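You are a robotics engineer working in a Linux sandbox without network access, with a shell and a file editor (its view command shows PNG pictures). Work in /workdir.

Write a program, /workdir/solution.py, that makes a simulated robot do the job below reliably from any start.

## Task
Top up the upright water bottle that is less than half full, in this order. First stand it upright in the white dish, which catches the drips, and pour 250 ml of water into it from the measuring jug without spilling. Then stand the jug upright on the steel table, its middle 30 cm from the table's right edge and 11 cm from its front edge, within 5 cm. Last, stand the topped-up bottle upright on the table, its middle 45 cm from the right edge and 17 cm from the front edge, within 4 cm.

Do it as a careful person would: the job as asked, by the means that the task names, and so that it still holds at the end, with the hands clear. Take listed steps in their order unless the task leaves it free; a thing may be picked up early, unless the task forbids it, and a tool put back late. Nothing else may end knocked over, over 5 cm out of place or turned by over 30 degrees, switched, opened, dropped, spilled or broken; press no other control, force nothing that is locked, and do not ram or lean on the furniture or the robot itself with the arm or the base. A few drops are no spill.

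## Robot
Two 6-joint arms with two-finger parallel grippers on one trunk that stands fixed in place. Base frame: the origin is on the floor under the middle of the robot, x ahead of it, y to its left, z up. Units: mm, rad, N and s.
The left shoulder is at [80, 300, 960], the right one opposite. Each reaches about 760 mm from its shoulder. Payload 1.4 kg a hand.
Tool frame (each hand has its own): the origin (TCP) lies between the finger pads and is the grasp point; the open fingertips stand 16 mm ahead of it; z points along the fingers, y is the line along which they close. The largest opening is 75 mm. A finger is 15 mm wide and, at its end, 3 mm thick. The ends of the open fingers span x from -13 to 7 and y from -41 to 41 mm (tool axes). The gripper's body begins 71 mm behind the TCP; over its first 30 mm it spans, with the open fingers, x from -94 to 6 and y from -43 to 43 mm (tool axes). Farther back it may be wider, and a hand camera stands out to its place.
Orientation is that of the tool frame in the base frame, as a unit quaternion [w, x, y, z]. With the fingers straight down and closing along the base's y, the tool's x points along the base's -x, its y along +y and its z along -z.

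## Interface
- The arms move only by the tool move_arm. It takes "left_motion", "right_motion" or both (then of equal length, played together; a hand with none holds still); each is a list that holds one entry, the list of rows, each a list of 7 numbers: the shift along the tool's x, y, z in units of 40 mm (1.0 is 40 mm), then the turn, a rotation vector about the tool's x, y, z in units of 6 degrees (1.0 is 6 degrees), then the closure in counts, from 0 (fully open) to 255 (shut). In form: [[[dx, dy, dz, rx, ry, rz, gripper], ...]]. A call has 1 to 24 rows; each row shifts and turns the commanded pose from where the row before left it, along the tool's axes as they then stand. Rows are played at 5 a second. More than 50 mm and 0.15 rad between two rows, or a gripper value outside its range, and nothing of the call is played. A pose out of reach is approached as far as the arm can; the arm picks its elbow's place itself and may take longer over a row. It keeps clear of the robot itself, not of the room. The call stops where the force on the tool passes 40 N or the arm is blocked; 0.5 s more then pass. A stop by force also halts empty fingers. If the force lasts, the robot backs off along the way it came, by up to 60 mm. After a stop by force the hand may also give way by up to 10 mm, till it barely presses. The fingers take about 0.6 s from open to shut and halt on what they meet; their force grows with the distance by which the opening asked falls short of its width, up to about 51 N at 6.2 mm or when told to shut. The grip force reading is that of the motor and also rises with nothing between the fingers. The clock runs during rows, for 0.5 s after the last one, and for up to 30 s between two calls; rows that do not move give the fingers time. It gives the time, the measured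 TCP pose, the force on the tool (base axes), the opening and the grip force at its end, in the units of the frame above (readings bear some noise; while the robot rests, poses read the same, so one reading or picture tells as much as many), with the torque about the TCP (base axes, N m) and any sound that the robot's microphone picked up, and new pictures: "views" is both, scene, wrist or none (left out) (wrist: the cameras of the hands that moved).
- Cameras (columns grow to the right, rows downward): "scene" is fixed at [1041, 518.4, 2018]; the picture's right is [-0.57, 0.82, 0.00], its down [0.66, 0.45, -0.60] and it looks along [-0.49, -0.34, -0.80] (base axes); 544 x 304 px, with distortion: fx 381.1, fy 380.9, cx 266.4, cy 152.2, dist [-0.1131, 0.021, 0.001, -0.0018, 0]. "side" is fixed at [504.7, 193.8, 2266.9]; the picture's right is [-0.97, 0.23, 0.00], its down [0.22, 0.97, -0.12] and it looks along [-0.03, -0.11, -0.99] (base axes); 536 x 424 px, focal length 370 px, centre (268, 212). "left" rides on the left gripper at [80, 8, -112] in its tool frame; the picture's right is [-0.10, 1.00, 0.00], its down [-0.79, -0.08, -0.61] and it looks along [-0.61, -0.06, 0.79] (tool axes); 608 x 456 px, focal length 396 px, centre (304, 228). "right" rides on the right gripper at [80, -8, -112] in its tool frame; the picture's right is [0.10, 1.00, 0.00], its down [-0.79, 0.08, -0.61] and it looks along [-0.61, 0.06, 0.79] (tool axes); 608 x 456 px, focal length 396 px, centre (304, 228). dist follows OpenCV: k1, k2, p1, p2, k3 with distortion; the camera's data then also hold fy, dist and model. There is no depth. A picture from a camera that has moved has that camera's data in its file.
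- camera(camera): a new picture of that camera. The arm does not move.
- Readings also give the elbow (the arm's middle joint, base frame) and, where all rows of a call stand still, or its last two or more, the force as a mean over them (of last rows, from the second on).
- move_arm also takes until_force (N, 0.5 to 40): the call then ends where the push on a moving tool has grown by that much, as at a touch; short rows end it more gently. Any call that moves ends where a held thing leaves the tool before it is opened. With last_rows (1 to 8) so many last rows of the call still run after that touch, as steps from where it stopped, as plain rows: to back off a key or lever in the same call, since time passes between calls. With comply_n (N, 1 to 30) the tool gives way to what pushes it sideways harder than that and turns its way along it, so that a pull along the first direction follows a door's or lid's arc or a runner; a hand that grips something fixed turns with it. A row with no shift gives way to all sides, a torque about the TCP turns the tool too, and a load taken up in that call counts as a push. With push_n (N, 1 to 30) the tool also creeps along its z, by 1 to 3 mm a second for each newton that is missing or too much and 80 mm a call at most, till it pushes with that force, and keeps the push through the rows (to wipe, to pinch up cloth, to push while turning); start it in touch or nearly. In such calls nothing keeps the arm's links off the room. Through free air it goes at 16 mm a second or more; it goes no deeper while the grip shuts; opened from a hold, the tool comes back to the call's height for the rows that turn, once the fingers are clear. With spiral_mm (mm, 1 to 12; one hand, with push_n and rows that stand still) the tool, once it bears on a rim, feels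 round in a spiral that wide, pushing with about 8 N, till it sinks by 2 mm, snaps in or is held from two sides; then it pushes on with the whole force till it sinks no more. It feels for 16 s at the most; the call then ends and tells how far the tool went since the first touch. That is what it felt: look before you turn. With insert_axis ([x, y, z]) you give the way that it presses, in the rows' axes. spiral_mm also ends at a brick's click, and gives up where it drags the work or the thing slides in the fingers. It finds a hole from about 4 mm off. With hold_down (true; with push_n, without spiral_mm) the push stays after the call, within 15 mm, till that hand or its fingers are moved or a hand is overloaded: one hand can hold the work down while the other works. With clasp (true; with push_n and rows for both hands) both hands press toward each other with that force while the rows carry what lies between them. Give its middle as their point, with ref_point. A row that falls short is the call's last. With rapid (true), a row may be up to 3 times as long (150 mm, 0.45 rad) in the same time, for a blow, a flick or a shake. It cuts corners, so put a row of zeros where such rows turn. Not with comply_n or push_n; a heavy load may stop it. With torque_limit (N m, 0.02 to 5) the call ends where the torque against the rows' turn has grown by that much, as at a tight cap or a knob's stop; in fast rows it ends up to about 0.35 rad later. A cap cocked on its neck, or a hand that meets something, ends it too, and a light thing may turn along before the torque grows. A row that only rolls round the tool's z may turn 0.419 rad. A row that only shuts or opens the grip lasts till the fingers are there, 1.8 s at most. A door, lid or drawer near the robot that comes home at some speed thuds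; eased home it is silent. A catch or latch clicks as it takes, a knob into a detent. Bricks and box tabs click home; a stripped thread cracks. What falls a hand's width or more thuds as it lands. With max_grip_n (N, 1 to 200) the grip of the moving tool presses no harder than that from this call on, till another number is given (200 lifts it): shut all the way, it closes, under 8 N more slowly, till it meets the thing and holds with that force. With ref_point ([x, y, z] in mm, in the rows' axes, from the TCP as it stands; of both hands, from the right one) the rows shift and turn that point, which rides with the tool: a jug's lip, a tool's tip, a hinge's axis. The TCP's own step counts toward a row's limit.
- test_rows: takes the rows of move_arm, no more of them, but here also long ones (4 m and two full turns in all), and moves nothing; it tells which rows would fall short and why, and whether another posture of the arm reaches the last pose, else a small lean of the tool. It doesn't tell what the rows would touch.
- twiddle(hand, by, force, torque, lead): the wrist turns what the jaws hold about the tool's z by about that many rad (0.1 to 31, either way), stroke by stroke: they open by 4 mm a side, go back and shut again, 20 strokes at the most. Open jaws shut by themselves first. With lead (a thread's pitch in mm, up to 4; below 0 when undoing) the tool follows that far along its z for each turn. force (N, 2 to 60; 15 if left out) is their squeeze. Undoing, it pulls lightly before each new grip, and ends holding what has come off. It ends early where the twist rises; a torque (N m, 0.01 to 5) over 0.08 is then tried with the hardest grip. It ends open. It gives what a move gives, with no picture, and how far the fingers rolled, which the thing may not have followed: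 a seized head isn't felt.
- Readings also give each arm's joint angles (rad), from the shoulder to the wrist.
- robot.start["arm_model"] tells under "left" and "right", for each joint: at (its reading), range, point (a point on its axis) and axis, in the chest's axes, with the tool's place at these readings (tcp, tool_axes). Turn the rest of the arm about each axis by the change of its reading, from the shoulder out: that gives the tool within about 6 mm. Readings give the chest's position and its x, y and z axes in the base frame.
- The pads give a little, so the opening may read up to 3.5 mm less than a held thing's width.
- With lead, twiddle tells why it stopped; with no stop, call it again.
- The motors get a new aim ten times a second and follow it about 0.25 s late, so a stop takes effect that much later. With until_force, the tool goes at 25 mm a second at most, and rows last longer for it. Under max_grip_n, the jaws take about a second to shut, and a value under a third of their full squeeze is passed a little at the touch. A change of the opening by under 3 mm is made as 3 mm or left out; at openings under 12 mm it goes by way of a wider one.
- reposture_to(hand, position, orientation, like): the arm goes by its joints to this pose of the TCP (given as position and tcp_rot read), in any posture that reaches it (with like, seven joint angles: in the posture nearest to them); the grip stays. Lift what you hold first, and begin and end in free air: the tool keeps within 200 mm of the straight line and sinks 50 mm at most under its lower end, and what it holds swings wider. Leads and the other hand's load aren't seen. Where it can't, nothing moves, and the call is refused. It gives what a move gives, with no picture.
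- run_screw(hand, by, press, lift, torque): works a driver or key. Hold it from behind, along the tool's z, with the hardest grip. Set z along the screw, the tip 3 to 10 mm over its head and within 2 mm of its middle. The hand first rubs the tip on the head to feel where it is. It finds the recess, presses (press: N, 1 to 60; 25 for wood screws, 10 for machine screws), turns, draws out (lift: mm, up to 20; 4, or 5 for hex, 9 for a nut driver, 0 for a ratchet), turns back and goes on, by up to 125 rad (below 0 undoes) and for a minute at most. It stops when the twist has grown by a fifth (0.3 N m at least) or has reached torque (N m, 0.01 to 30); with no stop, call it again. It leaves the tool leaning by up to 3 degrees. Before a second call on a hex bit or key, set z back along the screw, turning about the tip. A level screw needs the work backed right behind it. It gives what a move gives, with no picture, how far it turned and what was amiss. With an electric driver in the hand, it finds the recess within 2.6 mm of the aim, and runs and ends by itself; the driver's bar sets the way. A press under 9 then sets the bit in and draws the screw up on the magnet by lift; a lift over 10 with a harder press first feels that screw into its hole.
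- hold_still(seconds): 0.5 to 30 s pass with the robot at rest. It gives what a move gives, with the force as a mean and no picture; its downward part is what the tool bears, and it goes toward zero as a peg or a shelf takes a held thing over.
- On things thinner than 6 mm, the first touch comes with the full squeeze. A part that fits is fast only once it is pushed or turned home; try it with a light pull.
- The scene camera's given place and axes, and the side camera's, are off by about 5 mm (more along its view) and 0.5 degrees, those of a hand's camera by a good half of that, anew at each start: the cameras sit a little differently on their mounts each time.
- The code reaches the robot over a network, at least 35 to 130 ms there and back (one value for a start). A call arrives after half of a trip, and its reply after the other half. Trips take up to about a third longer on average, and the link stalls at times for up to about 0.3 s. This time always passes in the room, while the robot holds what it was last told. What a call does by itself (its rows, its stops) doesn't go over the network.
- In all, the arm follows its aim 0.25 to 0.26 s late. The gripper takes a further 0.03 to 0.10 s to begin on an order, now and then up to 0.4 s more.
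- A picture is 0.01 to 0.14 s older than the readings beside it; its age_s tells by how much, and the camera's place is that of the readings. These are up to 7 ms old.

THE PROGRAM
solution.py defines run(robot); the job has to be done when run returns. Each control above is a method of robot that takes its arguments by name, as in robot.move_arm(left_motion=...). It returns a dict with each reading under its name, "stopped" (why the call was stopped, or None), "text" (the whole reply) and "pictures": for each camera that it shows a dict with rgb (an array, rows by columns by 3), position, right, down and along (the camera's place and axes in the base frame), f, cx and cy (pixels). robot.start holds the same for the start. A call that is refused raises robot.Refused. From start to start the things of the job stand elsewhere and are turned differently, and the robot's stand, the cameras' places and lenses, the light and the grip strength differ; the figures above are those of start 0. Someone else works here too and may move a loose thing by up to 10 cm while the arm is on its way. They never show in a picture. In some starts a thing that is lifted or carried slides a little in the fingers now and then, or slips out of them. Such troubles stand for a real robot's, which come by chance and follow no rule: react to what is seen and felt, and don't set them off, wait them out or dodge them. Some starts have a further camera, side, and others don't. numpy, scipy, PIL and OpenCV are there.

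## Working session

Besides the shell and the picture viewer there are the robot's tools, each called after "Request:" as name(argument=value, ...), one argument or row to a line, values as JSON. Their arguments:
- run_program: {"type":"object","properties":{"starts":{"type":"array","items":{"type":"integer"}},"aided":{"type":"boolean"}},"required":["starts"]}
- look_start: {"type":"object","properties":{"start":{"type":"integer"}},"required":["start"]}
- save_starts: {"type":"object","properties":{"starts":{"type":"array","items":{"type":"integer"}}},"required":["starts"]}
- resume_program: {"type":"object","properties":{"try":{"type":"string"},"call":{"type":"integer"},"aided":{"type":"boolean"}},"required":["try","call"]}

Start 0 reads:
clock: 0.0
left_position: [307.3, 302.1, 885.6]
left_tcp_rot: [0.004, 0.001, 1.0, 0.003]
left_force: [-0.2, -0.2, 0.1]
left_ft_torque: [0.0, -0.04, -0.01]
left_gripper_width: 75.1
left_finger_force: 0.0
left_joint angles: [-0.003, 0.136, 0.0, 2.061, 0.935, 1.578, -0.005]
left_elbow: [115.9, 299.8, 1222.0]
right_position: [307.1, -302.5, 884.4]
right_tcp_rot: [0.003, 0.0, 1.0, -0.003]
right_force: [0.0, 0.0, 0.3]
right_ft_torque: [0.02, -0.01, 0.01]
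right_gripper_width: 75.1
right_finger_force: 0.0
right_joint angles: [-0.005, 0.14, 0.0, 2.065, 0.932, 1.578, -0.005]
right_elbow: [117.2, -300.0, 1220.9]
chest position: [0.1, 0.1, 959.8]
chest axes: [[1.0, 0.0, 0.0], [0.0, 1.0, 0.0], [0.0, 0.0, 1.0]]
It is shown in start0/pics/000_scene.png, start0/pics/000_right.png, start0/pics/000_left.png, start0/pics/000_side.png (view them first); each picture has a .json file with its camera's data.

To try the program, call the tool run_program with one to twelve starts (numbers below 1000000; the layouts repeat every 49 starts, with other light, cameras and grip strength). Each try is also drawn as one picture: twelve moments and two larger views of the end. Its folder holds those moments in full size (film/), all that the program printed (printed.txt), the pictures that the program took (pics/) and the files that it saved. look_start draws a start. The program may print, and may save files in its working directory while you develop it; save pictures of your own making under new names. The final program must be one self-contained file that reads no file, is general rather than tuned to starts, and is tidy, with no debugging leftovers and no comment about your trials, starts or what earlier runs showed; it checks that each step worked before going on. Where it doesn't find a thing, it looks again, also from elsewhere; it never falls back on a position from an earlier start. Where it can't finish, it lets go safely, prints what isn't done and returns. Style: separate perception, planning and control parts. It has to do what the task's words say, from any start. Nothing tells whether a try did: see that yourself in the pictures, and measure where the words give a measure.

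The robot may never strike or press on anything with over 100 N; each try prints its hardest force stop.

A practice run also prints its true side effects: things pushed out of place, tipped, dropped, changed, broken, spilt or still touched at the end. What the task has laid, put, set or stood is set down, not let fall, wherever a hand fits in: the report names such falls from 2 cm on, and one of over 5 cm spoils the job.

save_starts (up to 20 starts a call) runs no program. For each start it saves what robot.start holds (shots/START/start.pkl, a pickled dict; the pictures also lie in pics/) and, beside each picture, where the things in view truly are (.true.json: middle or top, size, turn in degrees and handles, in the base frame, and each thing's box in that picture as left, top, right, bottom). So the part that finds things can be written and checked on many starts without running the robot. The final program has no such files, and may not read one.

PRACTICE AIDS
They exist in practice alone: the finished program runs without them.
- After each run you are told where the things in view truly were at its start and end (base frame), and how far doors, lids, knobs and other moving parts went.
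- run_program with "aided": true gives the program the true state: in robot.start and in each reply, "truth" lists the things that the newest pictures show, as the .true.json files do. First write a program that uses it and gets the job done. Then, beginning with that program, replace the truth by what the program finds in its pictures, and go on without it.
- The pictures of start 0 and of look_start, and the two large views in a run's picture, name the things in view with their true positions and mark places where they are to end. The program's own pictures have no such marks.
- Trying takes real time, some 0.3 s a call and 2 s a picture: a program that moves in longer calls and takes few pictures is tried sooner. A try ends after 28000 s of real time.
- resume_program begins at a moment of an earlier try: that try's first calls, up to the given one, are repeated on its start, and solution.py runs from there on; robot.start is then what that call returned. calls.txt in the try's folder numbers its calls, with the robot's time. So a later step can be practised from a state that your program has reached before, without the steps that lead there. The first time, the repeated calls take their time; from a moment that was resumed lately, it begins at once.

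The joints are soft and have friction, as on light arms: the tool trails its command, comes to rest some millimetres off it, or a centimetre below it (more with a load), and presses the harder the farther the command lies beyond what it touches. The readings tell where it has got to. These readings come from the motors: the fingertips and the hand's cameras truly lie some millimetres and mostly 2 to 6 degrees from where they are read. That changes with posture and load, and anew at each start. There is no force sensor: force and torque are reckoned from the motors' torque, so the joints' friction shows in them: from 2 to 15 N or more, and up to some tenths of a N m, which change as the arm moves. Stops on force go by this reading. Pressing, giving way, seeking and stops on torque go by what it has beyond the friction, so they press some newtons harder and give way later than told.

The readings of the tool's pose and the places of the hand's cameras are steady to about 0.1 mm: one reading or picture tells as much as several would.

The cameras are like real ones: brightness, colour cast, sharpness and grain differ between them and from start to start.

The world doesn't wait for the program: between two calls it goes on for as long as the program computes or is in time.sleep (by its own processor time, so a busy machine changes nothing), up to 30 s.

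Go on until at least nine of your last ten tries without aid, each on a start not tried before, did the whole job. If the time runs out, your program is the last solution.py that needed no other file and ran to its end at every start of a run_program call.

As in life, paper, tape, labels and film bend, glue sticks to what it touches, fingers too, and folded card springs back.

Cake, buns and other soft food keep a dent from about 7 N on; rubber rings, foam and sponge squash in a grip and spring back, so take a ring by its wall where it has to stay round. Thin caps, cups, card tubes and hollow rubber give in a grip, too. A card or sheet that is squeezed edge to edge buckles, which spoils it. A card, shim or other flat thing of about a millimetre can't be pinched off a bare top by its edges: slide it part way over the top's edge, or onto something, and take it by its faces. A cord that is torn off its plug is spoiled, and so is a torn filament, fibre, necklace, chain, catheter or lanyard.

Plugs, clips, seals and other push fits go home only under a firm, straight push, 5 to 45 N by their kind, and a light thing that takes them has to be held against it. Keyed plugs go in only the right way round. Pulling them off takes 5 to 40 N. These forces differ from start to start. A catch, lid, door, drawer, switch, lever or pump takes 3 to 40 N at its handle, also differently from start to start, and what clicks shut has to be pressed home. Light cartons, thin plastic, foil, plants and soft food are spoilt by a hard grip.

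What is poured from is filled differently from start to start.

```bash
cd /workdir; ls -laR . | head -50; cat start0/pics/*.json; nproc; free -g; python3 -c "import cv2, scipy, numpy; print(cv2.__version__, scipy.__version__, numpy.__version__)"
```

```text
.:
total 16
drwxr-xr-x  4 agent agent 4096 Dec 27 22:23 .
drwxr-xr-x 22 root  root  4096 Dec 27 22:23 ..
drwxr-xr-x  2 agent agent 4096 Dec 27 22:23 pics
drwxr-xr-x  3 agent agent 4096 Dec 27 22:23 start0

./pics:
total 8
drwxr-xr-x 2 agent agent 4096 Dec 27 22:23 .
drwxr-xr-x 4 agent agent 4096 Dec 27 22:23 ..

./start0:
total 12
drwxr-xr-x 3 agent agent 4096 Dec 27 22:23 .
drwxr-xr-x 4 agent agent 4096 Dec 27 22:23 ..
drwxr-xr-x 2 agent agent 4096 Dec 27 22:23 pics

./start0/pics:
total 1404
drwxr-xr-x 2 agent agent   4096 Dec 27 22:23 .
drwxr-xr-x 3 agent agent   4096 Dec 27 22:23 ..
-rw-r--r-- 1 agent agent    196 Jan  1  1970 000_left.json
-rw-r--r-- 1 agent agent 317996 Jan  1  1970 000_left.png
-rw-r--r-- 1 agent agent    197 Jan  1  1970 000_right.json
-rw-r--r-- 1 agent agent 413487 Jan  1  1970 000_right.png
-rw-r--r-- 1 agent agent    271 Jan  1  1970 000_scene.json
-rw-r--r-- 1 agent agent 282589 Jan  1  1970 000_scene.png
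-rw-r--r-- 1 agent agent    194 Jan  1  1970 000_side.json
-rw-r--r-- 1 agent agent 393880 Jan  1  1970 000_side.png
{"position": [226.3, 309.9, 995.3], "right": [0.1005, 0.9949, 0.0079], "down": [0.7818, -0.0839, 0.6179], "along": [0.6154, -0.0559, -0.7862], "f": 396.4, "cx": 304.0, "cy": 228.0, "age_s": 0.024}{"position": [225.7, -309.4, 995.6], "right": [-0.0968, 0.9953, -0.0075], "down": [0.7832, 0.0808, 0.6165], "along": [0.6142, 0.0538, -0.7873], "f": 396.4, "cx": 304.0, "cy": 228.0, "age_s": 0.027}{"position": [1041.0, 518.4, 2018.0], "right": [-0.5665, 0.8241, 0.0], "down": [0.6617, 0.4548, -0.596], "along": [-0.4912, -0.3376, -0.803], "f": 381.1, "cx": 266.4, "cy": 152.2, "fy": 380.9, "dist": [-0.1131, 0.021, 0.001, -0.0018, 0], "model": "radial", "age_s": 0.09}{"position": [504.7, 193.8, 2266.9], "right": [-0.9742, 0.2255, 0.0], "down": [0.224, 0.9677, -0.1153], "along": [-0.026, -0.1124, -0.9933], "f": 370.5, "cx": 268.0, "cy": 212.0, "age_s": 0.074}2
               total        used        free      shared  buff/cache   available
Mem:               3           0           3           0           0           3
Swap:              0           0           0
4.12.0 1.16.1 2.3.5
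```

View /workdir/start0/pics/000_scene.png

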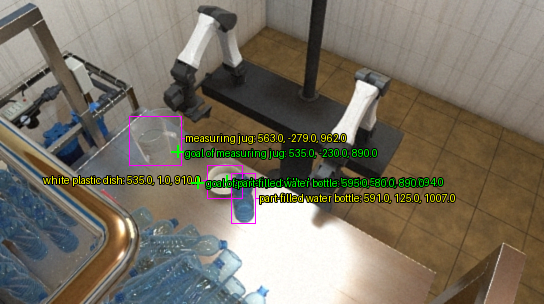

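View /workdir/start0/pics/000_right.png

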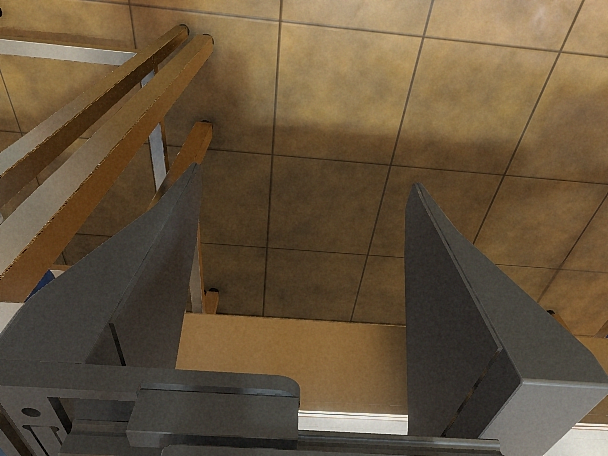

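View /workdir/start0/pics/000_left.png

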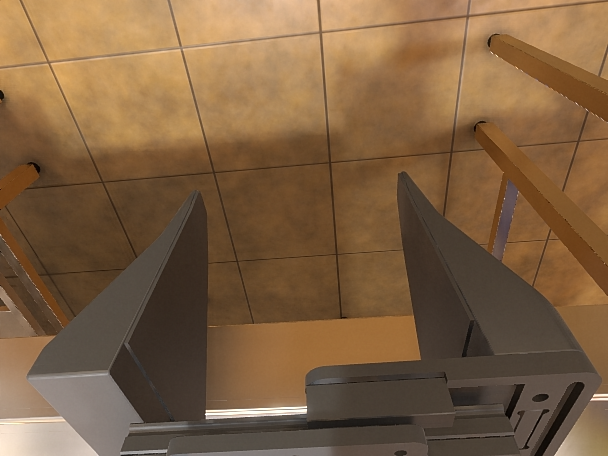

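View /workdir/start0/pics/000_side.png

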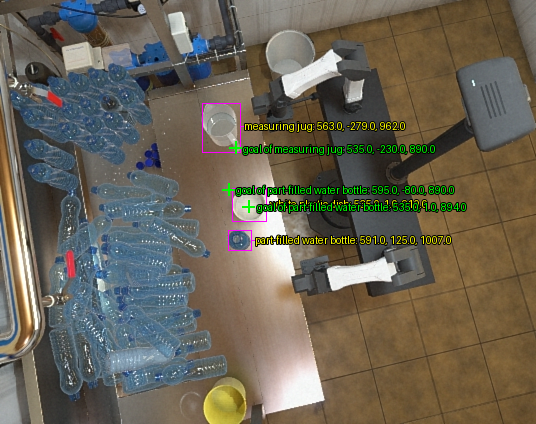

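Request:
save_starts(
  starts=[0,1,2,3,4,5,6,7,8,9,10,11,12,13,14,15,16,17,18,19],
)

```text
shots/0: start.pkl, pics/000_scene.true.json, pics/000_right.true.json, pics/000_left.true.json, pics/000_side.true.json
shots/1: start.pkl, pics/000_scene.true.json, pics/000_right.true.json, pics/000_left.true.json, pics/000_side.true.json
shots/2: start.pkl, pics/000_scene.true.json, pics/000_right.true.json, pics/000_left.true.json, pics/000_side.true.json
shots/3: start.pkl, pics/000_scene.true.json, pics/000_right.true.json, pics/000_left.true.json, pics/000_side.true.json
shots/4: start.pkl, pics/000_scene.true.json, pics/000_right.true.json, pics/000_left.true.json, pics/000_side.true.json
shots/5: start.pkl, pics/000_scene.true.json, pics/000_right.true.json, pics/000_left.true.json, pics/000_side.true.json
shots/6: start.pkl, pics/000_scene.true.json, pics/000_right.true.json, pics/000_left.true.json, pics/000_side.true.json
shots/7: start.pkl, pics/000_scene.true.json, pics/000_right.true.json, pics/000_left.true.json, pics/000_side.true.json
shots/8: start.pkl, pics/000_scene.true.json, pics/000_right.true.json, pics/000_left.true.json, pics/000_side.true.json
shots/9: start.pkl, pics/000_scene.true.json, pics/000_right.true.json, pics/000_left.true.json, pics/000_side.true.json
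shots/10: start.pkl, pics/000_scene.true.json, pics/000_right.true.json, pics/000_left.true.json, pics/000_side.true.json
shots/11: start.pkl, pics/000_scene.true.json, pics/000_right.true.json, pics/000_left.true.json, pics/000_side.true.json
shots/12: start.pkl, pics/000_scene.true.json, pics/000_right.true.json, pics/000_left.true.json, pics/000_side.true.json
shots/13: start.pkl, pics/000_scene.true.json, pics/000_right.true.json, pics/000_left.true.json, pics/000_side.true.json
shots/14: start.pkl, pics/000_scene.true.json, pics/000_right.true.json, pics/000_left.true.json, pics/000_side.true.json
shots/15: start.pkl, pics/000_scene.true.json, pics/000_right.true.json, pics/000_left.true.json, pics/000_side.true.json
shots/16: start.pkl, pics/000_scene.true.json, pics/000_right.true.json, pics/000_left.true.json, pics/000_side.true.json
shots/17: start.pkl, pics/000_scene.true.json, pics/000_right.true.json, pics/000_left.true.json, pics/000_side.true.json
shots/18: start.pkl, pics/000_scene.true.json, pics/000_right.true.json, pics/000_left.true.json, pics/000_side.true.json
shots/19: start.pkl, pics/000_scene.true.json, pics/000_right.true.json, pics/000_left.true.json, pics/000_side.true.json
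```

```bash
cd /workdir; ls shots/0 shots/0/pics; cat shots/0/pics/000_scene.true.json; echo; cat shots/0/pics/000_side.true.json; echo; cat shots/0/pics/000_left.true.json; python3 -c "
import pickle
d=pickle.load(open('shots/0/start.pkl','rb'))
for k,v in d.items():
    if k=='pictures':
        for c,p in v.items(): print(c,{a:(b if a!='rgb' else b.shape) for a,b in p.items()})
    else: print(k,repr(v))
"
```

```text
shots/0:
pics
start.pkl

shots/0/pics:
000_left.json
000_left.png
000_left.true.json
000_right.json
000_right.png
000_right.true.json
000_scene.json
000_scene.png
000_scene.true.json
000_side.json
000_side.png
000_side.true.json
{"time_s": 0.0, "things": [{"name": "part-filled water bottle", "centre": [591.0, 125.0, 1007.0], "size": [65.0, 62.0, 234.0], "yaw": 85.0, "tilt": 0, "foot_top_z": [890.0, 1124.0], "box": [231, 173, 255, 223]}, {"name": "dish", "top": [535.0, 1.0, 894.0], "size": [74.0, 74.0], "yaw": -100.0}, {"name": "measuring jug", "centre": [563.0, -279.0, 962.0], "size": [173.0, 120.0, 145.0], "yaw": 113.0, "tilt": 0, "foot_top_z": [890.0, 1035.0], "handles": [[531.0, -205.0, 970.0]], "box": [129, 116, 181, 165]}, {"name": "filling table apron", "top": [535.0, 120.0, 890.0], "size": [1100.0, 200.0], "yaw": -90.0}, {"name": "white plastic dish", "centre": [535.0, 1.0, 910.0], "size": [122.0, 119.0, 41.0], "yaw": -100.0, "tilt": 0, "foot_top_z": [890.0, 931.0], "box": [207, 165, 242, 198]}]}
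{"time_s": 0.0, "things": [{"name": "part-filled water bottle", "centre": [591.0, 125.0, 1007.0], "size": [65.0, 62.0, 234.0], "yaw": 85.0, "tilt": 0, "foot_top_z": [890.0, 1124.0], "box": [228, 230, 251, 250]}, {"name": "dish", "top": [535.0, 1.0, 894.0], "size": [74.0, 74.0], "yaw": -100.0}, {"name": "measuring jug", "centre": [563.0, -279.0, 962.0], "size": [173.0, 120.0, 145.0], "yaw": 113.0, "tilt": 0, "foot_top_z": [890.0, 1035.0], "handles": [[531.0, -205.0, 970.0]], "box": [202, 103, 240, 152]}, {"name": "filling table apron", "top": [535.0, 120.0, 890.0], "size": [1100.0, 200.0], "yaw": -90.0}, {"name": "white plastic dish", "centre": [535.0, 1.0, 910.0], "size": [122.0, 119.0, 41.0], "yaw": -100.0, "tilt": 0, "foot_top_z": [890.0, 931.0], "box": [232, 188, 266, 221]}]}
{"time_s": 0.0, "things": [{"name": "part-filled water bottle", "centre": [591.0, 125.0, 1007.0], "size": [65.0, 62.0, 234.0], "yaw": 85.0, "tilt": 0, "foot_top_z": [890.0, 1124.0]}, {"name": "dish", "top": [535.0, 1.0, 894.0], "size": [74.0, 74.0], "yaw": -100.0}, {"name": "measuring jug", "centre": [563.0, -279.0, 962.0], "size": [173.0, 120.0, 145.0], "yaw": 113.0, "tilt": 0, "foot_top_z": [890.0, 1035.0], "handles": [[531.0, -205.0, 970.0]]}, {"name": "filling table apron", "top": [535.0, 120.0, 890.0], "size": [1100.0, 200.0], "yaw": -90.0}, {"name": "white plastic dish", "centre": [535.0, 1.0, 910.0], "size": [122.0, 119.0, 41.0], "yaw": -100.0, "tilt": 0, "foot_top_z": [890.0, 931.0]}]}stopped None
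text 'clock: 0.0\nleft_position: [307.3, 302.1, 885.6]\nleft_tcp_rot: [0.004, 0.001, 1.0, 0.003]\nleft_force: [-0.2, -0.2, 0.1]\nleft_ft_torque: [0.0, -0.04, -0.01]\nleft_gripper_width: 75.1\nleft_finger_force: 0.0\nleft_joint angles: [-0.003, 0.136, 0.0, 2.061, 0.935, 1.578, -0.005]\nleft_elbow: [115.9, 299.8, 1222.0]\nright_position: [307.1, -302.5, 884.4]\nright_tcp_rot: [0.003, 0.0, 1.0, -0.003]\nright_force: [0.0, 0.0, 0.3]\nright_ft_torque: [0.02, -0.01, 0.01]\nright_gripper_width: 75.1\nright_finger_force: 0.0\nright_joint angles: [-0.005, 0.14, 0.0, 2.065, 0.932, 1.578, -0.005]\nright_elbow: [117.2, -300.0, 1220.9]\nchest position: [0.1, 0.1, 959.8]\nchest axes: [[1.0, 0.0, 0.0], [0.0, 1.0, 0.0], [0.0, 0.0, 1.0]]'
clock 0.0
left_position [307.3, 302.1, 885.6]
left_tcp_rot [0.004, 0.001, 1.0, 0.003]
left_force [-0.2, -0.2, 0.1]
left_ft_torque [0.0, -0.04, -0.01]
left_gripper_width 75.1
left_finger_force 0.0
left_joint angles [-0.003, 0.136, 0.0, 2.061, 0.935, 1.578, -0.005]
left_elbow [115.9, 299.8, 1222.0]
right_position [307.1, -302.5, 884.4]
right_tcp_rot [0.003, 0.0, 1.0, -0.003]
right_force [0.0, 0.0, 0.3]
right_ft_torque [0.02, -0.01, 0.01]
right_gripper_width 75.1
right_finger_force 0.0
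right_joint angles [-0.005, 0.14, 0.0, 2.065, 0.932, 1.578, -0.005]
right_elbow [117.2, -300.0, 1220.9]
chest position [0.1, 0.1, 959.8]
chest axes [[1.0, 0.0, 0.0], [0.0, 1.0, 0.0], [0.0, 0.0, 1.0]]
scene {'position': array([1041. ,  518.4, 2018. ]), 'right': array([-0.5665,  0.8241,  0.    ]), 'down': array([ 0.6617,  0.4548, -0.596 ]), 'along': array([-0.4912, -0.3376, -0.803 ]), 'f': 381.1, 'cx': 266.4, 'cy': 152.2, 'fy': 380.9, 'dist': array([-0.1131,  0.021 ,  0.001 , -0.0018,  0.    ]), 'model': 'radial', 'age_s': 0.09, 'rgb': (304, 544, 3)}
right {'position': array([ 225.7, -309.4,  995.6]), 'right': array([-0.0968,  0.9953, -0.0075]), 'down': array([0.7832, 0.0808, 0.6165]), 'along': array([ 0.6142,  0.0538, -0.7873]), 'f': 396.4, 'cx': 304.0, 'cy': 228.0, 'age_s': 0.027, 'rgb': (456, 608, 3)}
left {'position': array([226.3, 309.9, 995.3]), 'right': array([0.1005, 0.9949, 0.0079]), 'down': array([ 0.7818, -0.0839,  0.6179]), 'along': array([ 0.6154, -0.0559, -0.7862]), 'f': 396.4, 'cx': 304.0, 'cy': 228.0, 'age_s': 0.024, 'rgb': (456, 608, 3)}
side {'position': array([ 504.7,  193.8, 2266.9]), 'right': array([-0.9742,  0.2255,  0.    ]), 'down': array([ 0.224 ,  0.9677, -0.1153]), 'along': array([-0.026 , -0.1124, -0.9933]), 'f': 370.5, 'cx': 268.0, 'cy': 212.0, 'age_s': 0.074, 'rgb': (424, 536, 3)}
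arm_model {'left': {'at': [-0.00279, 0.13631, 0.0, 2.06158, 0.9355, 1.5783, -0.00436], 'range': [[-2.58309, 3.01942], [-1.53589, 2.05949], [0.0, 0.0], [0.03491, 3.05433], [-1.53589, 1.53589], [0.03491, 3.10669], [-2.05949, 2.05949]], 'point': [[60.0, 300.0, -40.9], [80.0, 300.0, 0.0], [80.0, 300.0, 0.0], [115.9, 300.1, 261.6], [349.5, 300.8, 166.4], [389.6, 300.9, 92.7], [350.4, 301.1, 57.1]], 'axis': [[0.0, 0.0, -1.0], [-0.0027, 1.0, 0.0], [0.0, 0.0, 0.0], [-0.0027, 1.0, 0.0], [-0.0027, 1.0, 0.0], [1.0, 0.0027, 0.0082], [-0.0082, -0.0075, 0.9999]], 'slides': [False, False, False, False, False, False, False], 'tcp': [307.4, 302.1, -74.3], 'tool_axes': [[-1.0, 0.0016, -0.0081], [0.0016, 1.0, 0.0075], [0.0082, 0.0075, -0.9999]]}, 'right': {'at': [-0.00489, 0.13893, 0.0, 2.06455, 0.93183, 1.57743, -0.00559], 'range': [[-2.58309, 3.01942], [-1.53589, 2.05949], [0.0, 0.0], [0.03491, 3.05433], [-1.53589, 1.53589], [0.03491, 3.10669], [-2.05949, 2.05949]], 'point': [[60.0, -300.0, -40.9], [80.0, -300.1, 0.0], [80.0, -300.1, 0.0], [116.6, -300.3, 261.5], [349.6, -301.4, 165.0], [389.6, -301.6, 91.2], [350.3, -301.7, 55.7]], 'axis': [[0.0, 0.0, 1.0], [0.0049, 1.0, 0.0], [0.0, 0.0, 0.0], [0.0049, 1.0, 0.0], [0.0049, 1.0, 0.0], [-1.0, 0.0049, -0.0063], [0.0062, -0.0067, -1.0]], 'slides': [False, False, False, False, False, False, False], 'tcp': [307.1, -302.6, -75.6], 'tool_axes': [[-1.0, -0.0007, -0.0062], [-0.0006, 1.0, -0.0067], [0.0062, -0.0067, -1.0]]}}
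```

Request:
save_starts(
  starts=[20,21,22,23,24,25,26,27,28,29,30,31,32,33,34,35,36,37,38],
)

```text
shots/20: start.pkl, pics/000_scene.true.json, pics/000_right.true.json, pics/000_left.true.json, pics/000_side.true.json
shots/21: start.pkl, pics/000_scene.true.json, pics/000_right.true.json, pics/000_left.true.json, pics/000_side.true.json
shots/22: start.pkl, pics/000_scene.true.json, pics/000_right.true.json, pics/000_left.true.json, pics/000_side.true.json
shots/23: start.pkl, pics/000_scene.true.json, pics/000_right.true.json, pics/000_left.true.json, pics/000_side.true.json
shots/24: start.pkl, pics/000_scene.true.json, pics/000_right.true.json, pics/000_left.true.json, pics/000_side.true.json
shots/25: start.pkl, pics/000_scene.true.json, pics/000_right.true.json, pics/000_left.true.json, pics/000_side.true.json
shots/26: start.pkl, pics/000_scene.true.json, pics/000_right.true.json, pics/000_left.true.json, pics/000_side.true.json
shots/27: start.pkl, pics/000_scene.true.json, pics/000_right.true.json, pics/000_left.true.json, pics/000_side.true.json
shots/28: start.pkl, pics/000_scene.true.json, pics/000_right.true.json, pics/000_left.true.json, pics/000_side.true.json
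shots/29: start.pkl, pics/000_scene.true.json, pics/000_right.true.json, pics/000_left.true.json, pics/000_side.true.json
shots/30: start.pkl, pics/000_scene.true.json, pics/000_right.true.json, pics/000_left.true.json, pics/000_side.true.json
shots/31: start.pkl, pics/000_scene.true.json, pics/000_right.true.json, pics/000_left.true.json, pics/000_side.true.json
shots/32: start.pkl, pics/000_scene.true.json, pics/000_right.true.json, pics/000_left.true.json, pics/000_side.true.json
shots/33: start.pkl, pics/000_scene.true.json, pics/000_right.true.json, pics/000_left.true.json, pics/000_side.true.json
shots/34: start.pkl, pics/000_scene.true.json, pics/000_right.true.json, pics/000_left.true.json, pics/000_side.true.json
shots/35: start.pkl, pics/000_scene.true.json, pics/000_right.true.json, pics/000_left.true.json, pics/000_side.true.json
shots/36: start.pkl, pics/000_scene.true.json, pics/000_right.true.json, pics/000_left.true.json, pics/000_side.true.json
shots/37: start.pkl, pics/000_scene.true.json, pics/000_right.true.json, pics/000_left.true.json, pics/000_side.true.json
shots/38: start.pkl, pics/000_scene.true.json, pics/000_right.true.json, pics/000_left.true.json, pics/000_side.true.json
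```

```bash
cd /workdir; cat > summ.py <<'E'
import json,pickle,glob,os
import numpy as np
for s in sorted(int(x) for x in os.listdir('shots')):
    d=pickle.load(open(f'shots/{s}/start.pkl','rb'))
    t=json.load(open(f'shots/{s}/pics/000_scene.true.json'))['things']
    o=f"{s:3d} {'S' if 'side' in d['pictures'] else '-'} "
    for th in t:
        n=th['name']
        if n=='dish': continue
        o+=f"| {n.split()[-1]} {[int(x) for x in th.get('centre',th.get('top'))]} {[int(x) for x in th['size']]} {th['yaw']:.0f} "
    print(o)
E
python3 summ.py
python3 -c "
import pickle,os,numpy as np
for s in range(20):
    d=pickle.load(open(f'shots/{s}/start.pkl','rb'))
    p=d['pictures']
    print(s,d['chest position'],d['left_position'],d['right_position'],[(c,p[c]['position'].round(),round(p[c]['f']),p[c]['rgb'].shape[:2]) for c in p])
"
```

```text
  0 S | bottle [591, 125, 1007] [65, 62, 234] 85 | jug [563, -279, 962] [173, 120, 145] 113 | apron [535, 120, 890] [1100, 200] -90 | dish [535, 1, 910] [122, 119, 41] -100 
0 [0.1, 0.1, 959.8] [307.3, 302.1, 885.6] [307.1, -302.5, 884.4] [('scene', array([1041.,  518., 2018.]), 381, (304, 544)), ('right', array([ 226., -309.,  996.]), 396, (456, 608)), ('left', array([226., 310., 995.]), 396, (456, 608)), ('side', array([ 505.,  194., 2267.]), 370, (424, 536))]
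1 [0.1, -0.1, 959.9] [397.0, 297.9, 885.0] [397.5, -299.1, 884.1] [('scene', array([  42., -569., 2279.]), 386, (304, 544)), ('right', array([ 317., -307.,  996.]), 396, (456, 608)), ('left', array([317., 308., 995.]), 396, (456, 608)), ('side', array([ 917.,  444., 2177.]), 567, (424, 536))]
2 [-0.0, 0.1, 960.1] [397.1, 300.7, 884.8] [396.9, -300.0, 884.6] [('scene', array([1031., -648., 1801.]), 267, (304, 544)), ('right', array([ 316., -308.,  996.]), 396, (456, 608)), ('left', array([316., 309., 995.]), 396, (456, 608)), ('side', array([ 554.,  214., 2265.]), 432, (424, 536))]
3 [-0.1, 0.1, 960.0] [397.1, 303.2, 885.4] [393.5, -303.2, 884.5] [('scene', array([ 411., -547., 2037.]), 311, (304, 544)), ('right', array([ 315., -310.,  997.]), 396, (456, 608)), ('left', array([317., 310., 996.]), 396, (456, 608)), ('side', array([ 637.,  164., 2270.]), 485, (424, 536))]
4 [0.0, -0.1, 960.1] [396.8, 302.7, 885.4] [396.5, -302.5, 884.3] [('scene', array([1025., -376., 2041.]), 287, (304, 544)), ('right', array([ 317., -310.,  996.]), 396, (456, 608)), ('left', array([316., 310., 996.]), 396, (456, 608)), ('side', array([ 603.,  181., 2257.]), 386, (424, 536))]
5 [0.1, 0.1, 960.0] [308.2, 302.9, 886.0] [306.9, -298.2, 884.9] [('scene', array([ 659., -532., 2032.]), 285, (304, 544)), ('right', array([ 226., -308.,  996.]), 396, (456, 608)), ('left', array([226., 310., 996.]), 396, (456, 608)), ('side', array([ 162.,  -86., 2197.]), 549, (424, 536))]
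6 [0.1, 0.1, 960.0] [398.0, 298.0, 884.8] [396.9, -297.7, 884.0] [('scene', array([  36., -489., 1843.]), 284, (304, 544)), ('right', array([ 316., -307.,  996.]), 396, (456, 608)), ('left', array([317., 307., 995.]), 396, (456, 608)), ('side', array([ 306.,   55., 2222.]), 534, (424, 536))]
7 [0.1, 0.1, 959.9] [398.4, 297.1, 885.2] [397.2, -299.7, 884.1] [('scene', array([  18., -482., 1916.]), 363, (304, 544)), ('right', array([ 317., -309.,  996.]), 396, (456, 608)), ('left', array([317., 306., 995.]), 396, (456, 608)), ('side', array([ 564.,  239., 2271.]), 495, (424, 536))]
8 [0.1, 0.1, 959.9] [395.9, 297.7, 887.8] [397.0, -298.9, 884.2] [('scene', array([ 429.,  812., 2014.]), 290, (304, 544)), ('right', array([ 317., -308.,  996.]), 396, (456, 608)), ('left', array([316., 307., 998.]), 396, (456, 608)), ('side', array([ 589.,  -50., 2253.]), 427, (424, 536))]
9 [-0.1, 0.2, 960.1] [398.1, 302.7, 885.7] [398.4, -302.3, 884.4] [('scene', array([ 106., -950., 2031.]), 372, (304, 544)), ('right', array([ 318., -310.,  996.]), 396, (456, 608)), ('left', array([317., 309., 996.]), 396, (456, 608)), ('side', array([ 772.,  107., 2240.]), 533, (424, 536))]
10 [0.2, -0.0, 960.0] [306.8, 302.4, 885.8] [308.5, -299.1, 885.0] [('scene', array([  63.,  687., 2048.]), 312, (304, 544)), ('right', array([ 226., -308.,  995.]), 396, (456, 608)), ('left', array([226., 310., 996.]), 396, (456, 608)), ('side', array([ 186.,  -94., 2231.]), 564, (424, 536))]
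11 [-0.1, 0.1, 960.2] [398.3, 302.8, 886.1] [398.0, -303.0, 884.4] [('scene', array([ 895., -579., 1972.]), 280, (304, 544)), ('right', array([ 318., -310.,  996.]), 396, (456, 608)), ('left', array([318., 310., 995.]), 396, (456, 608)), ('side', array([ 613.,   72., 2265.]), 528, (424, 536))]
12 [0.0, -0.2, 960.1] [306.3, 300.1, 884.5] [378.5, -407.6, 884.1] [('scene', array([1146.,  558., 1896.]), 372, (304, 544)), ('right', array([ 299., -416.,  996.]), 396, (456, 608)), ('left', array([226., 308., 994.]), 396, (456, 608)), ('side', array([ 636.,   86., 2260.]), 526, (424, 536))]
13 [0.1, -0.0, 960.0] [396.4, 302.7, 886.9] [398.3, -300.8, 884.3] [('scene', array([ 400., -694., 1941.]), 287, (304, 544)), ('right', array([ 318., -308.,  996.]), 396, (456, 608)), ('left', array([317., 311., 998.]), 396, (456, 608)), ('side', array([ 139.,  -67., 2183.]), 531, (424, 536))]
14 [0.2, -0.0, 960.2] [396.7, 297.9, 884.6] [396.9, -300.0, 883.8] [('scene', array([1139.,  416., 2027.]), 386, (304, 544)), ('right', array([ 317., -308.,  996.]), 396, (456, 608)), ('left', array([316., 307., 995.]), 396, (456, 608)), ('side', array([ 750., -133., 2214.]), 462, (424, 536))]
15 [-0.0, 0.0, 960.1] [397.8, 302.8, 886.0] [399.2, -299.2, 884.5] [('scene', array([ 729., -830., 1694.]), 257, (304, 544)), ('right', array([ 319., -309.,  996.]), 396, (456, 608)), ('left', array([317., 309., 995.]), 396, (456, 608)), ('side', array([ 639.,   88., 2271.]), 530, (424, 536))]
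16 [-0.1, -0.1, 960.0] [396.3, 303.0, 886.6] [397.5, -303.0, 884.4] [('scene', array([   9., -608., 2294.]), 386, (304, 544)), ('right', array([ 317., -310.,  996.]), 396, (456, 608)), ('left', array([316., 311., 997.]), 396, (456, 608)), ('side', array([ 165.,  190., 2194.]), 550, (424, 536))]
17 [-0.1, -0.2, 960.0] [399.0, 302.9, 886.3] [397.7, -303.1, 884.6] [('scene', array([ 738.,  851., 1974.]), 299, (304, 544)), ('right', array([ 318., -309.,  996.]), 396, (456, 608)), ('left', array([319., 310., 995.]), 396, (456, 608)), ('side', array([ 692.,  161., 2265.]), 540, (424, 536))]
18 [-0.1, -0.2, 959.8] [397.0, 297.8, 884.7] [396.0, -299.1, 884.1] [('scene', array([1096.,  671., 1914.]), 346, (304, 544)), ('right', array([ 316., -308.,  996.]), 396, (456, 608)), ('left', array([316., 307., 995.]), 396, (456, 608)), ('side', array([ 560.,  181., 2272.]), 507, (424, 536))]
19 [-0.1, 0.1, 960.0] [399.1, 301.0, 884.8] [394.7, -299.7, 884.7] [('scene', array([ 513., -849., 1773.]), 268, (304, 544)), ('right', array([ 315., -308.,  997.]), 396, (456, 608)), ('left', array([318., 310., 994.]), 396, (456, 608)), ('side', array([ 326.,   98., 2250.]), 551, (424, 536))]Traceback (most recent call last):
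  File "/workdir/summ.py", line 10, in <module>
    o+=f"| {n.split()[-1]} {[int(x) for x in th.get('centre',th.get('top'))]} {[int(x) for x in th['size']]} {th['yaw']:.0f} "
                                                                                                ~~^^^^^^^^
KeyError: 'size'
```

```bash
cd /workdir; cat shots/1/pics/000_scene.true.json; echo; cat > summ.py <<'E'
import json,pickle,glob,os
import numpy as np
for s in sorted(int(x) for x in os.listdir('shots')):
    d=pickle.load(open(f'shots/{s}/start.pkl','rb'))
    T={}
    for f in glob.glob(f'shots/{s}/pics/*.true.json'):
        for th in json.load(open(f))['things']: T.setdefault(th['name'],{}).update(th)
    o=f"{s:3d} {'S' if 'side' in d['pictures'] else '-'} "
    for n,th in sorted(T.items()):
        if n=='dish': continue
        o+=f"| {n.split()[-1]} {[int(x) for x in th.get('centre',th.get('top',[]))]} {[int(x) for x in th.get('size',[])]} {th.get('yaw')} "
    print(o)
E
python3 summ.py
```

```text
{"time_s": 0.0, "things": [{"name": "part-filled water bottle", "centre": [651.0, 177.0, 1007.0], "size": [65.0, 62.0, 234.0], "yaw": -153.0, "tilt": 0, "foot_top_z": [890.0, 1124.0], "box": [242, 110, 259, 151]}, {"name": "dish", "top": [595.0, 60.0, 894.0], "size": [74.0, 74.0], "yaw": -90.0}, {"name": "measuring jug", "centre": [742.0, -191.0, 962.0], "size": [173.0, 120.0, 145.0], "yaw": -58.0, "tilt": 0, "foot_top_z": [890.0, 1035.0], "handles": [[785.0, -259.0, 970.0]], "box": [312, 156, 356, 199]}, {"name": "filling table apron", "top": [635.0, 170.0, 890.0], "size": [1100.0, 200.0], "yaw": -90.0}, {"name": "white plastic dish", "centre": [595.0, 60.0, 910.0], "size": [122.0, 119.0, 41.0], "yaw": -90.0, "tilt": 0, "foot_top_z": [890.0, 931.0], "box": [245, 153, 275, 182]}, {"name":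 "pump switch", "centre": [684.0, -469.0, 1179.0], "handles": [[677.0, -470.0, 1178.0]], "moves": "turns", "axis": [1.0, 0.0, 0.0], "pivot": [695.0, -470.0, 1178.0], "now": -0.0, "shut_open": [0.0, 90.0], "box": [389, 206, 402, 221]}, {"name": "sediment filter bowl", "centre": [714.0, -577.0, 756.0], "size": [100.0, 100.0, 265.0], "yaw": -90.0, "tilt": 180, "foot_top_z": [623.0, 888.0], "box": [372, 254, 406, 288]}]}
  0 S | apron [535, 120, 890] [1100, 200] -90.0 | jug [563, -279, 962] [173, 120, 145] 113.0 | bottle [591, 125, 1007] [65, 62, 234] 85.0 | dish [535, 1, 910] [122, 119, 41] -100.0 
  1 S | apron [635, 170, 890] [1100, 200] -90.0 | jug [742, -191, 962] [173, 120, 145] -58.0 | bottle [651, 177, 1007] [65, 62, 234] -153.0 | switch [684, -469, 1179] [] None | bowl [714, -577, 756] [100, 100, 265] -90.0 | dish [595, 60, 910] [122, 119, 41] -90.0 
  2 S | apron [635, 120, 890] [1100, 200] -90.0 | jug [744, -165, 962] [173, 120, 145] 91.0 | bottle [627, 134, 1007] [65, 62, 234] 60.0 | dish [590, 6, 910] [122, 119, 41] -96.0 
  3 S | apron [635, 120, 890] [1100, 200] -90.0 | jug [626, -191, 962] [173, 120, 145] 77.0 | bottle [663, 129, 1007] [65, 62, 234] 106.0 | dish [615, 2, 910] [122, 119, 41] -12.0 
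  4 S | apron [585, 70, 890] [1100, 200] -90.0 | jug [697, -314, 962] [173, 120, 145] -56.0 | bottle [583, 86, 1007] [65, 62, 234] -54.0 | dish [527, -60, 910] [122, 119, 41] -99.0 
  5 S | apron [535, 120, 890] [1100, 200] -90.0 | jug [560, -245, 962] [173, 120, 145] 50.0 | bottle [595, 133, 1007] [65, 62, 234] 118.0 | dish [586, -54, 910] [122, 119, 41] 179.0 
  6 S | apron [635, 170, 890] [1100, 200] -90.0 | jug [679, -208, 962] [173, 120, 145] 122.0 | bottle [706, 164, 1007] [65, 62, 234] -64.0 | switch [684, -469, 1179] [] None | bowl [714, -577, 756] [100, 100, 265] -90.0 | dish [685, 37, 910] [122, 119, 41] -2.0 
  7 S | apron [585, 170, 890] [1100, 200] -90.0 | jug [569, -140, 962] [173, 120, 145] -115.0 | bottle [599, 185, 1007] [65, 62, 234] -118.0 | switch [634, -469, 1179] [] None | bowl [664, -577, 756] [100, 100, 265] -90.0 | dish [565, 55, 910] [122, 119, 41] 80.0 
  8 S | jug [668, -172, 962] [173, 120, 145] 109.0 | bottle [582, 133, 1007] [65, 62, 234] -69.0 | switch [634, -519, 1179] [] None | bowl [664, -627, 756] [100, 100, 265] -90.0 | dish [545, 10, 910] [122, 119, 41] -90.0 
  9 S | apron [585, 120, 890] [1100, 200] -90.0 | jug [684, -231, 962] [173, 120, 145] 157.0 | bottle [691, 140, 1007] [65, 62, 234] -180.0 | switch [634, -519, 1179] [] None | bowl [664, -627, 756] [100, 100, 265] -90.0 | dish [545, 10, 910] [122, 119, 41] -90.0 
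 10 S | apron [535, 120, 890] [1100, 200] -90.0 | jug [507, -207, 962] [173, 120, 145] -52.0 | bottle [554, 124, 1007] [65, 62, 234] -1.0 | dish [479, 2, 910] [122, 119, 41] 99.0 
 11 S | apron [585, 70, 890] [1100, 200] -90.0 | jug [648, -323, 962] [173, 120, 145] -7.0 | bottle [643, 74, 1007] [65, 62, 234] -8.0 | dish [556, -51, 910] [122, 119, 41] -105.0 
 12 S | jug [493, -302, 962] [173, 120, 145] -65.0 | bottle [565, 139, 1007] [65, 62, 234] 143.0 | switch [584, -519, 1179] [] None | bowl [614, -627, 756] [100, 100, 265] -90.0 | dish [566, -15, 910] [122, 119, 41] -54.0 
 13 S | apron [585, 70, 890] [1100, 200] -90.0 | jug [656, -255, 962] [173, 120, 145] 86.0 | bottle [602, 85, 1007] [65, 62, 234] -111.0 | dish [592, -68, 910] [122, 119, 41] -119.0 
 14 S | jug [636, -260, 962] [173, 120, 145] -56.0 | bottle [584, 134, 1007] [65, 62, 234] 167.0 | switch [634, -519, 1179] [] None | bowl [664, -627, 756] [100, 100, 265] -90.0 | dish [559, -16, 910] [122, 119, 41] -151.0 
 15 S | apron [635, 120, 890] [1100, 200] -90.0 | jug [678, -235, 962] [173, 120, 145] -18.0 | bottle [681, 138, 1007] [65, 62, 234] 5.0 | dish [575, 7, 910] [122, 119, 41] -3.0 
 16 S | apron [585, 120, 890] [1100, 200] -90.0 | jug [631, -180, 962] [173, 120, 145] -27.0 | bottle [600, 138, 1007] [65, 62, 234] -110.0 | switch [634, -519, 1179] [] None | bowl [664, -627, 756] [100, 100, 265] -90.0 | dish [619, 7, 910] [122, 119, 41] 99.0 
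 17 S | apron [635, 120, 890] [1100, 200] -90.0 | jug [618, -200, 962] [173, 120, 145] -66.0 | bottle [700, 131, 1007] [65, 62, 234] -96.0 | dish [629, -14, 910] [122, 119, 41] -174.0 
 18 S | apron [585, 120, 890] [1100, 200] -90.0 | jug [583, -204, 962] [173, 120, 145] 171.0 | bottle [647, 129, 1007] [65, 62, 234] -149.0 | switch [634, -519, 1179] [] None | bowl [664, -627, 756] [100, 100, 265] -90.0 | dish [552, -2, 910] [122, 119, 41] 82.0 
 19 S | apron [635, 70, 890] [1100, 200] -90.0 | jug [620, -307, 962] [173, 120, 145] 111.0 | bottle [620, 79, 1007] [65, 62, 234] 90.0 | dish [670, -49, 910] [122, 119, 41] 100.0 
 20 S | apron [635, 70, 890] [1100, 200] -90.0 | jug [586, -291, 962] [173, 120, 145] 74.0 | bottle [717, 55, 1007] [65, 62, 234] -116.0 | dish [581, -51, 910] [122, 119, 41] -78.0 
 21 S | apron [535, 70, 890] [1100, 200] -90.0 | jug [527, -339, 962] [173, 120, 145] -64.0 | bottle [541, 88, 1007] [65, 62, 234] 112.0 | dish [553, -40, 910] [122, 119, 41] -86.0 
 22 S | apron [585, 120, 890] [1100, 200] -90.0 | jug [615, -282, 962] [173, 120, 145] -9.0 | bottle [648, 124, 1007] [65, 62, 234] 73.0 | dish [526, 1, 910] [122, 119, 41] -79.0 
 23 S | apron [585, 170, 890] [1100, 200] -90.0 | jug [567, -149, 962] [173, 120, 145] -81.0 | bottle [677, 189, 1007] [65, 62, 234] -60.0 | switch [634, -469, 1179] [] None | bowl [664, -577, 756] [100, 100, 265] -90.0 | dish [534, 140, 910] [122, 119, 41] -56.0 
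 24 S | apron [585, 70, 890] [1100, 200] -90.0 | jug [655, -238, 962] [173, 120, 145] -157.0 | bottle [659, 72, 1007] [65, 62, 234] 106.0 | dish [545, -40, 910] [122, 119, 41] -90.0 
 25 S | apron [585, 120, 890] [1100, 200] -90.0 | jug [583, -262, 962] [173, 120, 145] 56.0 | bottle [671, 130, 1007] [65, 62, 234] 21.0 | dish [531, 107, 910] [122, 119, 41] 14.0 
 26 S | jug [676, -171, 962] [173, 120, 145] 96.0 | bottle [589, 159, 1007] [65, 62, 234] -23.0 | switch [634, -469, 1179] [] None | bowl [664, -577, 756] [100, 100, 265] -90.0 | dish [548, 10, 910] [122, 119, 41] 101.0 
 27 S | apron [585, 120, 890] [1100, 200] -90.0 | jug [655, -164, 962] [173, 120, 145] -88.0 | bottle [629, 128, 1007] [65, 62, 234] -63.0 | switch [634, -519, 1179] [] None | bowl [664, -627, 756] [100, 100, 265] -90.0 | dish [621, 7, 910] [122, 119, 41] -4.0 
 28 S | apron [635, 70, 890] [1100, 200] -90.0 | jug [596, -278, 962] [173, 120, 145] 120.0 | bottle [664, 81, 1007] [65, 62, 234] -47.0 | dish [672, -63, 910] [122, 119, 41] 159.0 
 29 S | apron [585, 170, 890] [1100, 200] -90.0 | jug [597, -154, 962] [173, 120, 145] -108.0 | bottle [669, 160, 1007] [65, 62, 234] 119.0 | bowl [664, -577, 756] [100, 100, 265] -90.0 | dish [545, 60, 910] [122, 119, 41] -90.0 
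 30 S | apron [585, 120, 890] [1100, 200] -90.0 | jug [674, -219, 962] [173, 120, 145] -72.0 | bottle [648, 126, 1007] [65, 62, 234] -6.0 | bowl [664, -627, 756] [100, 100, 265] -90.0 | dish [545, 10, 910] [122, 119, 41] -90.0 
 31 S | apron [585, 120, 890] [1100, 200] -90.0 | jug [557, -290, 962] [173, 120, 145] -21.0 | bottle [627, 136, 1007] [65, 62, 234] -101.0 | dish [564, 15, 910] [122, 119, 41] 179.0 
 32 S | apron [585, 120, 890] [1100, 200] -90.0 | jug [638, -217, 962] [173, 120, 145] -155.0 | bottle [662, 138, 1007] [65, 62, 234] 159.0 | switch [634, -519, 1179] [] None | bowl [664, -627, 756] [100, 100, 265] -90.0 | dish [588, -28, 910] [122, 119, 41] 96.0 
 33 S | apron [585, 120, 890] [1100, 200] -90.0 | jug [544, -166, 962] [173, 120, 145] -74.0 | bottle [639, 127, 1007] [65, 62, 234] 174.0 | bowl [664, -627, 756] [100, 100, 265] -90.0 | dish [545, 10, 910] [122, 119, 41] -90.0 
 34 S | apron [535, 120, 890] [1100, 200] -90.0 | jug [528, -221, 962] [173, 120, 145] -43.0 | bottle [628, 125, 1007] [65, 62, 234] 0.0 | dish [537, 12, 910] [122, 119, 41] -98.0 
 35 S | apron [585, 120, 890] [1100, 200] -90.0 | jug [620, -182, 962] [173, 120, 145] -103.0 | bottle [600, 132, 1007] [65, 62, 234] 180.0 | switch [634, -519, 1179] [] None | bowl [664, -627, 756] [100, 100, 265] -90.0 | dish [524, -2, 910] [122, 119, 41] 81.0 
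 36 S | apron [585, 170, 890] [1100, 200] -90.0 | jug [692, -200, 962] [173, 120, 145] -95.0 | bottle [567, 187, 1007] [65, 62, 234] -57.0 | switch [634, -469, 1179] [] None | bowl [664, -577, 756] [100, 100, 265] -90.0 | dish [630, 38, 910] [122, 119, 41] 91.0 
 37 S | apron [535, 120, 890] [1100, 200] -90.0 | jug [548, -183, 962] [173, 120, 145] -133.0 | bottle [628, 119, 1007] [65, 62, 234] 40.0 | dish [495, 10, 910] [122, 119, 41] -90.0 
 38 S | apron [535, 70, 890] [1100, 200] -90.0 | jug [500, -349, 962] [173, 120, 145] -63.0 | bottle [588, 89, 1007] [65, 62, 234] -20.0 | dish [588, -73, 910] [122, 119, 41] 155.0 
```

```bash
cd /workdir; mkdir -p v; cat > mont.py <<'E'
import sys,cv2,numpy as np
def mont(ims,cols,out,scale=1):
    h=max(i.shape[0] for i in ims); w=max(i.shape[1] for i in ims)
    rows=(len(ims)+cols-1)//cols
    M=np.zeros((rows*h,cols*w,3),np.uint8)
    for k,i in enumerate(ims):
        M[(k//cols)*h:(k//cols)*h+i.shape[0],(k%cols)*w:(k%cols)*w+i.shape[1]]=i
    if scale!=1: M=cv2.resize(M,None,fx=scale,fy=scale,interpolation=cv2.INTER_CUBIC)
    cv2.imwrite(out,M)
if __name__=='__main__':
    mont([cv2.imread(f) for f in sys.argv[4:]],int(sys.argv[2]),sys.argv[1],float(sys.argv[3]))
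E
python3 mont.py v/a.png 3 1 shots/{1,2,3,4,5,6,7,8,9,10,11,12}/pics/000_scene.png
python3 mont.py v/b.png 3 1 shots/{1,2,3,4,5,6}/pics/000_side.png
```

```text
(no output)
```

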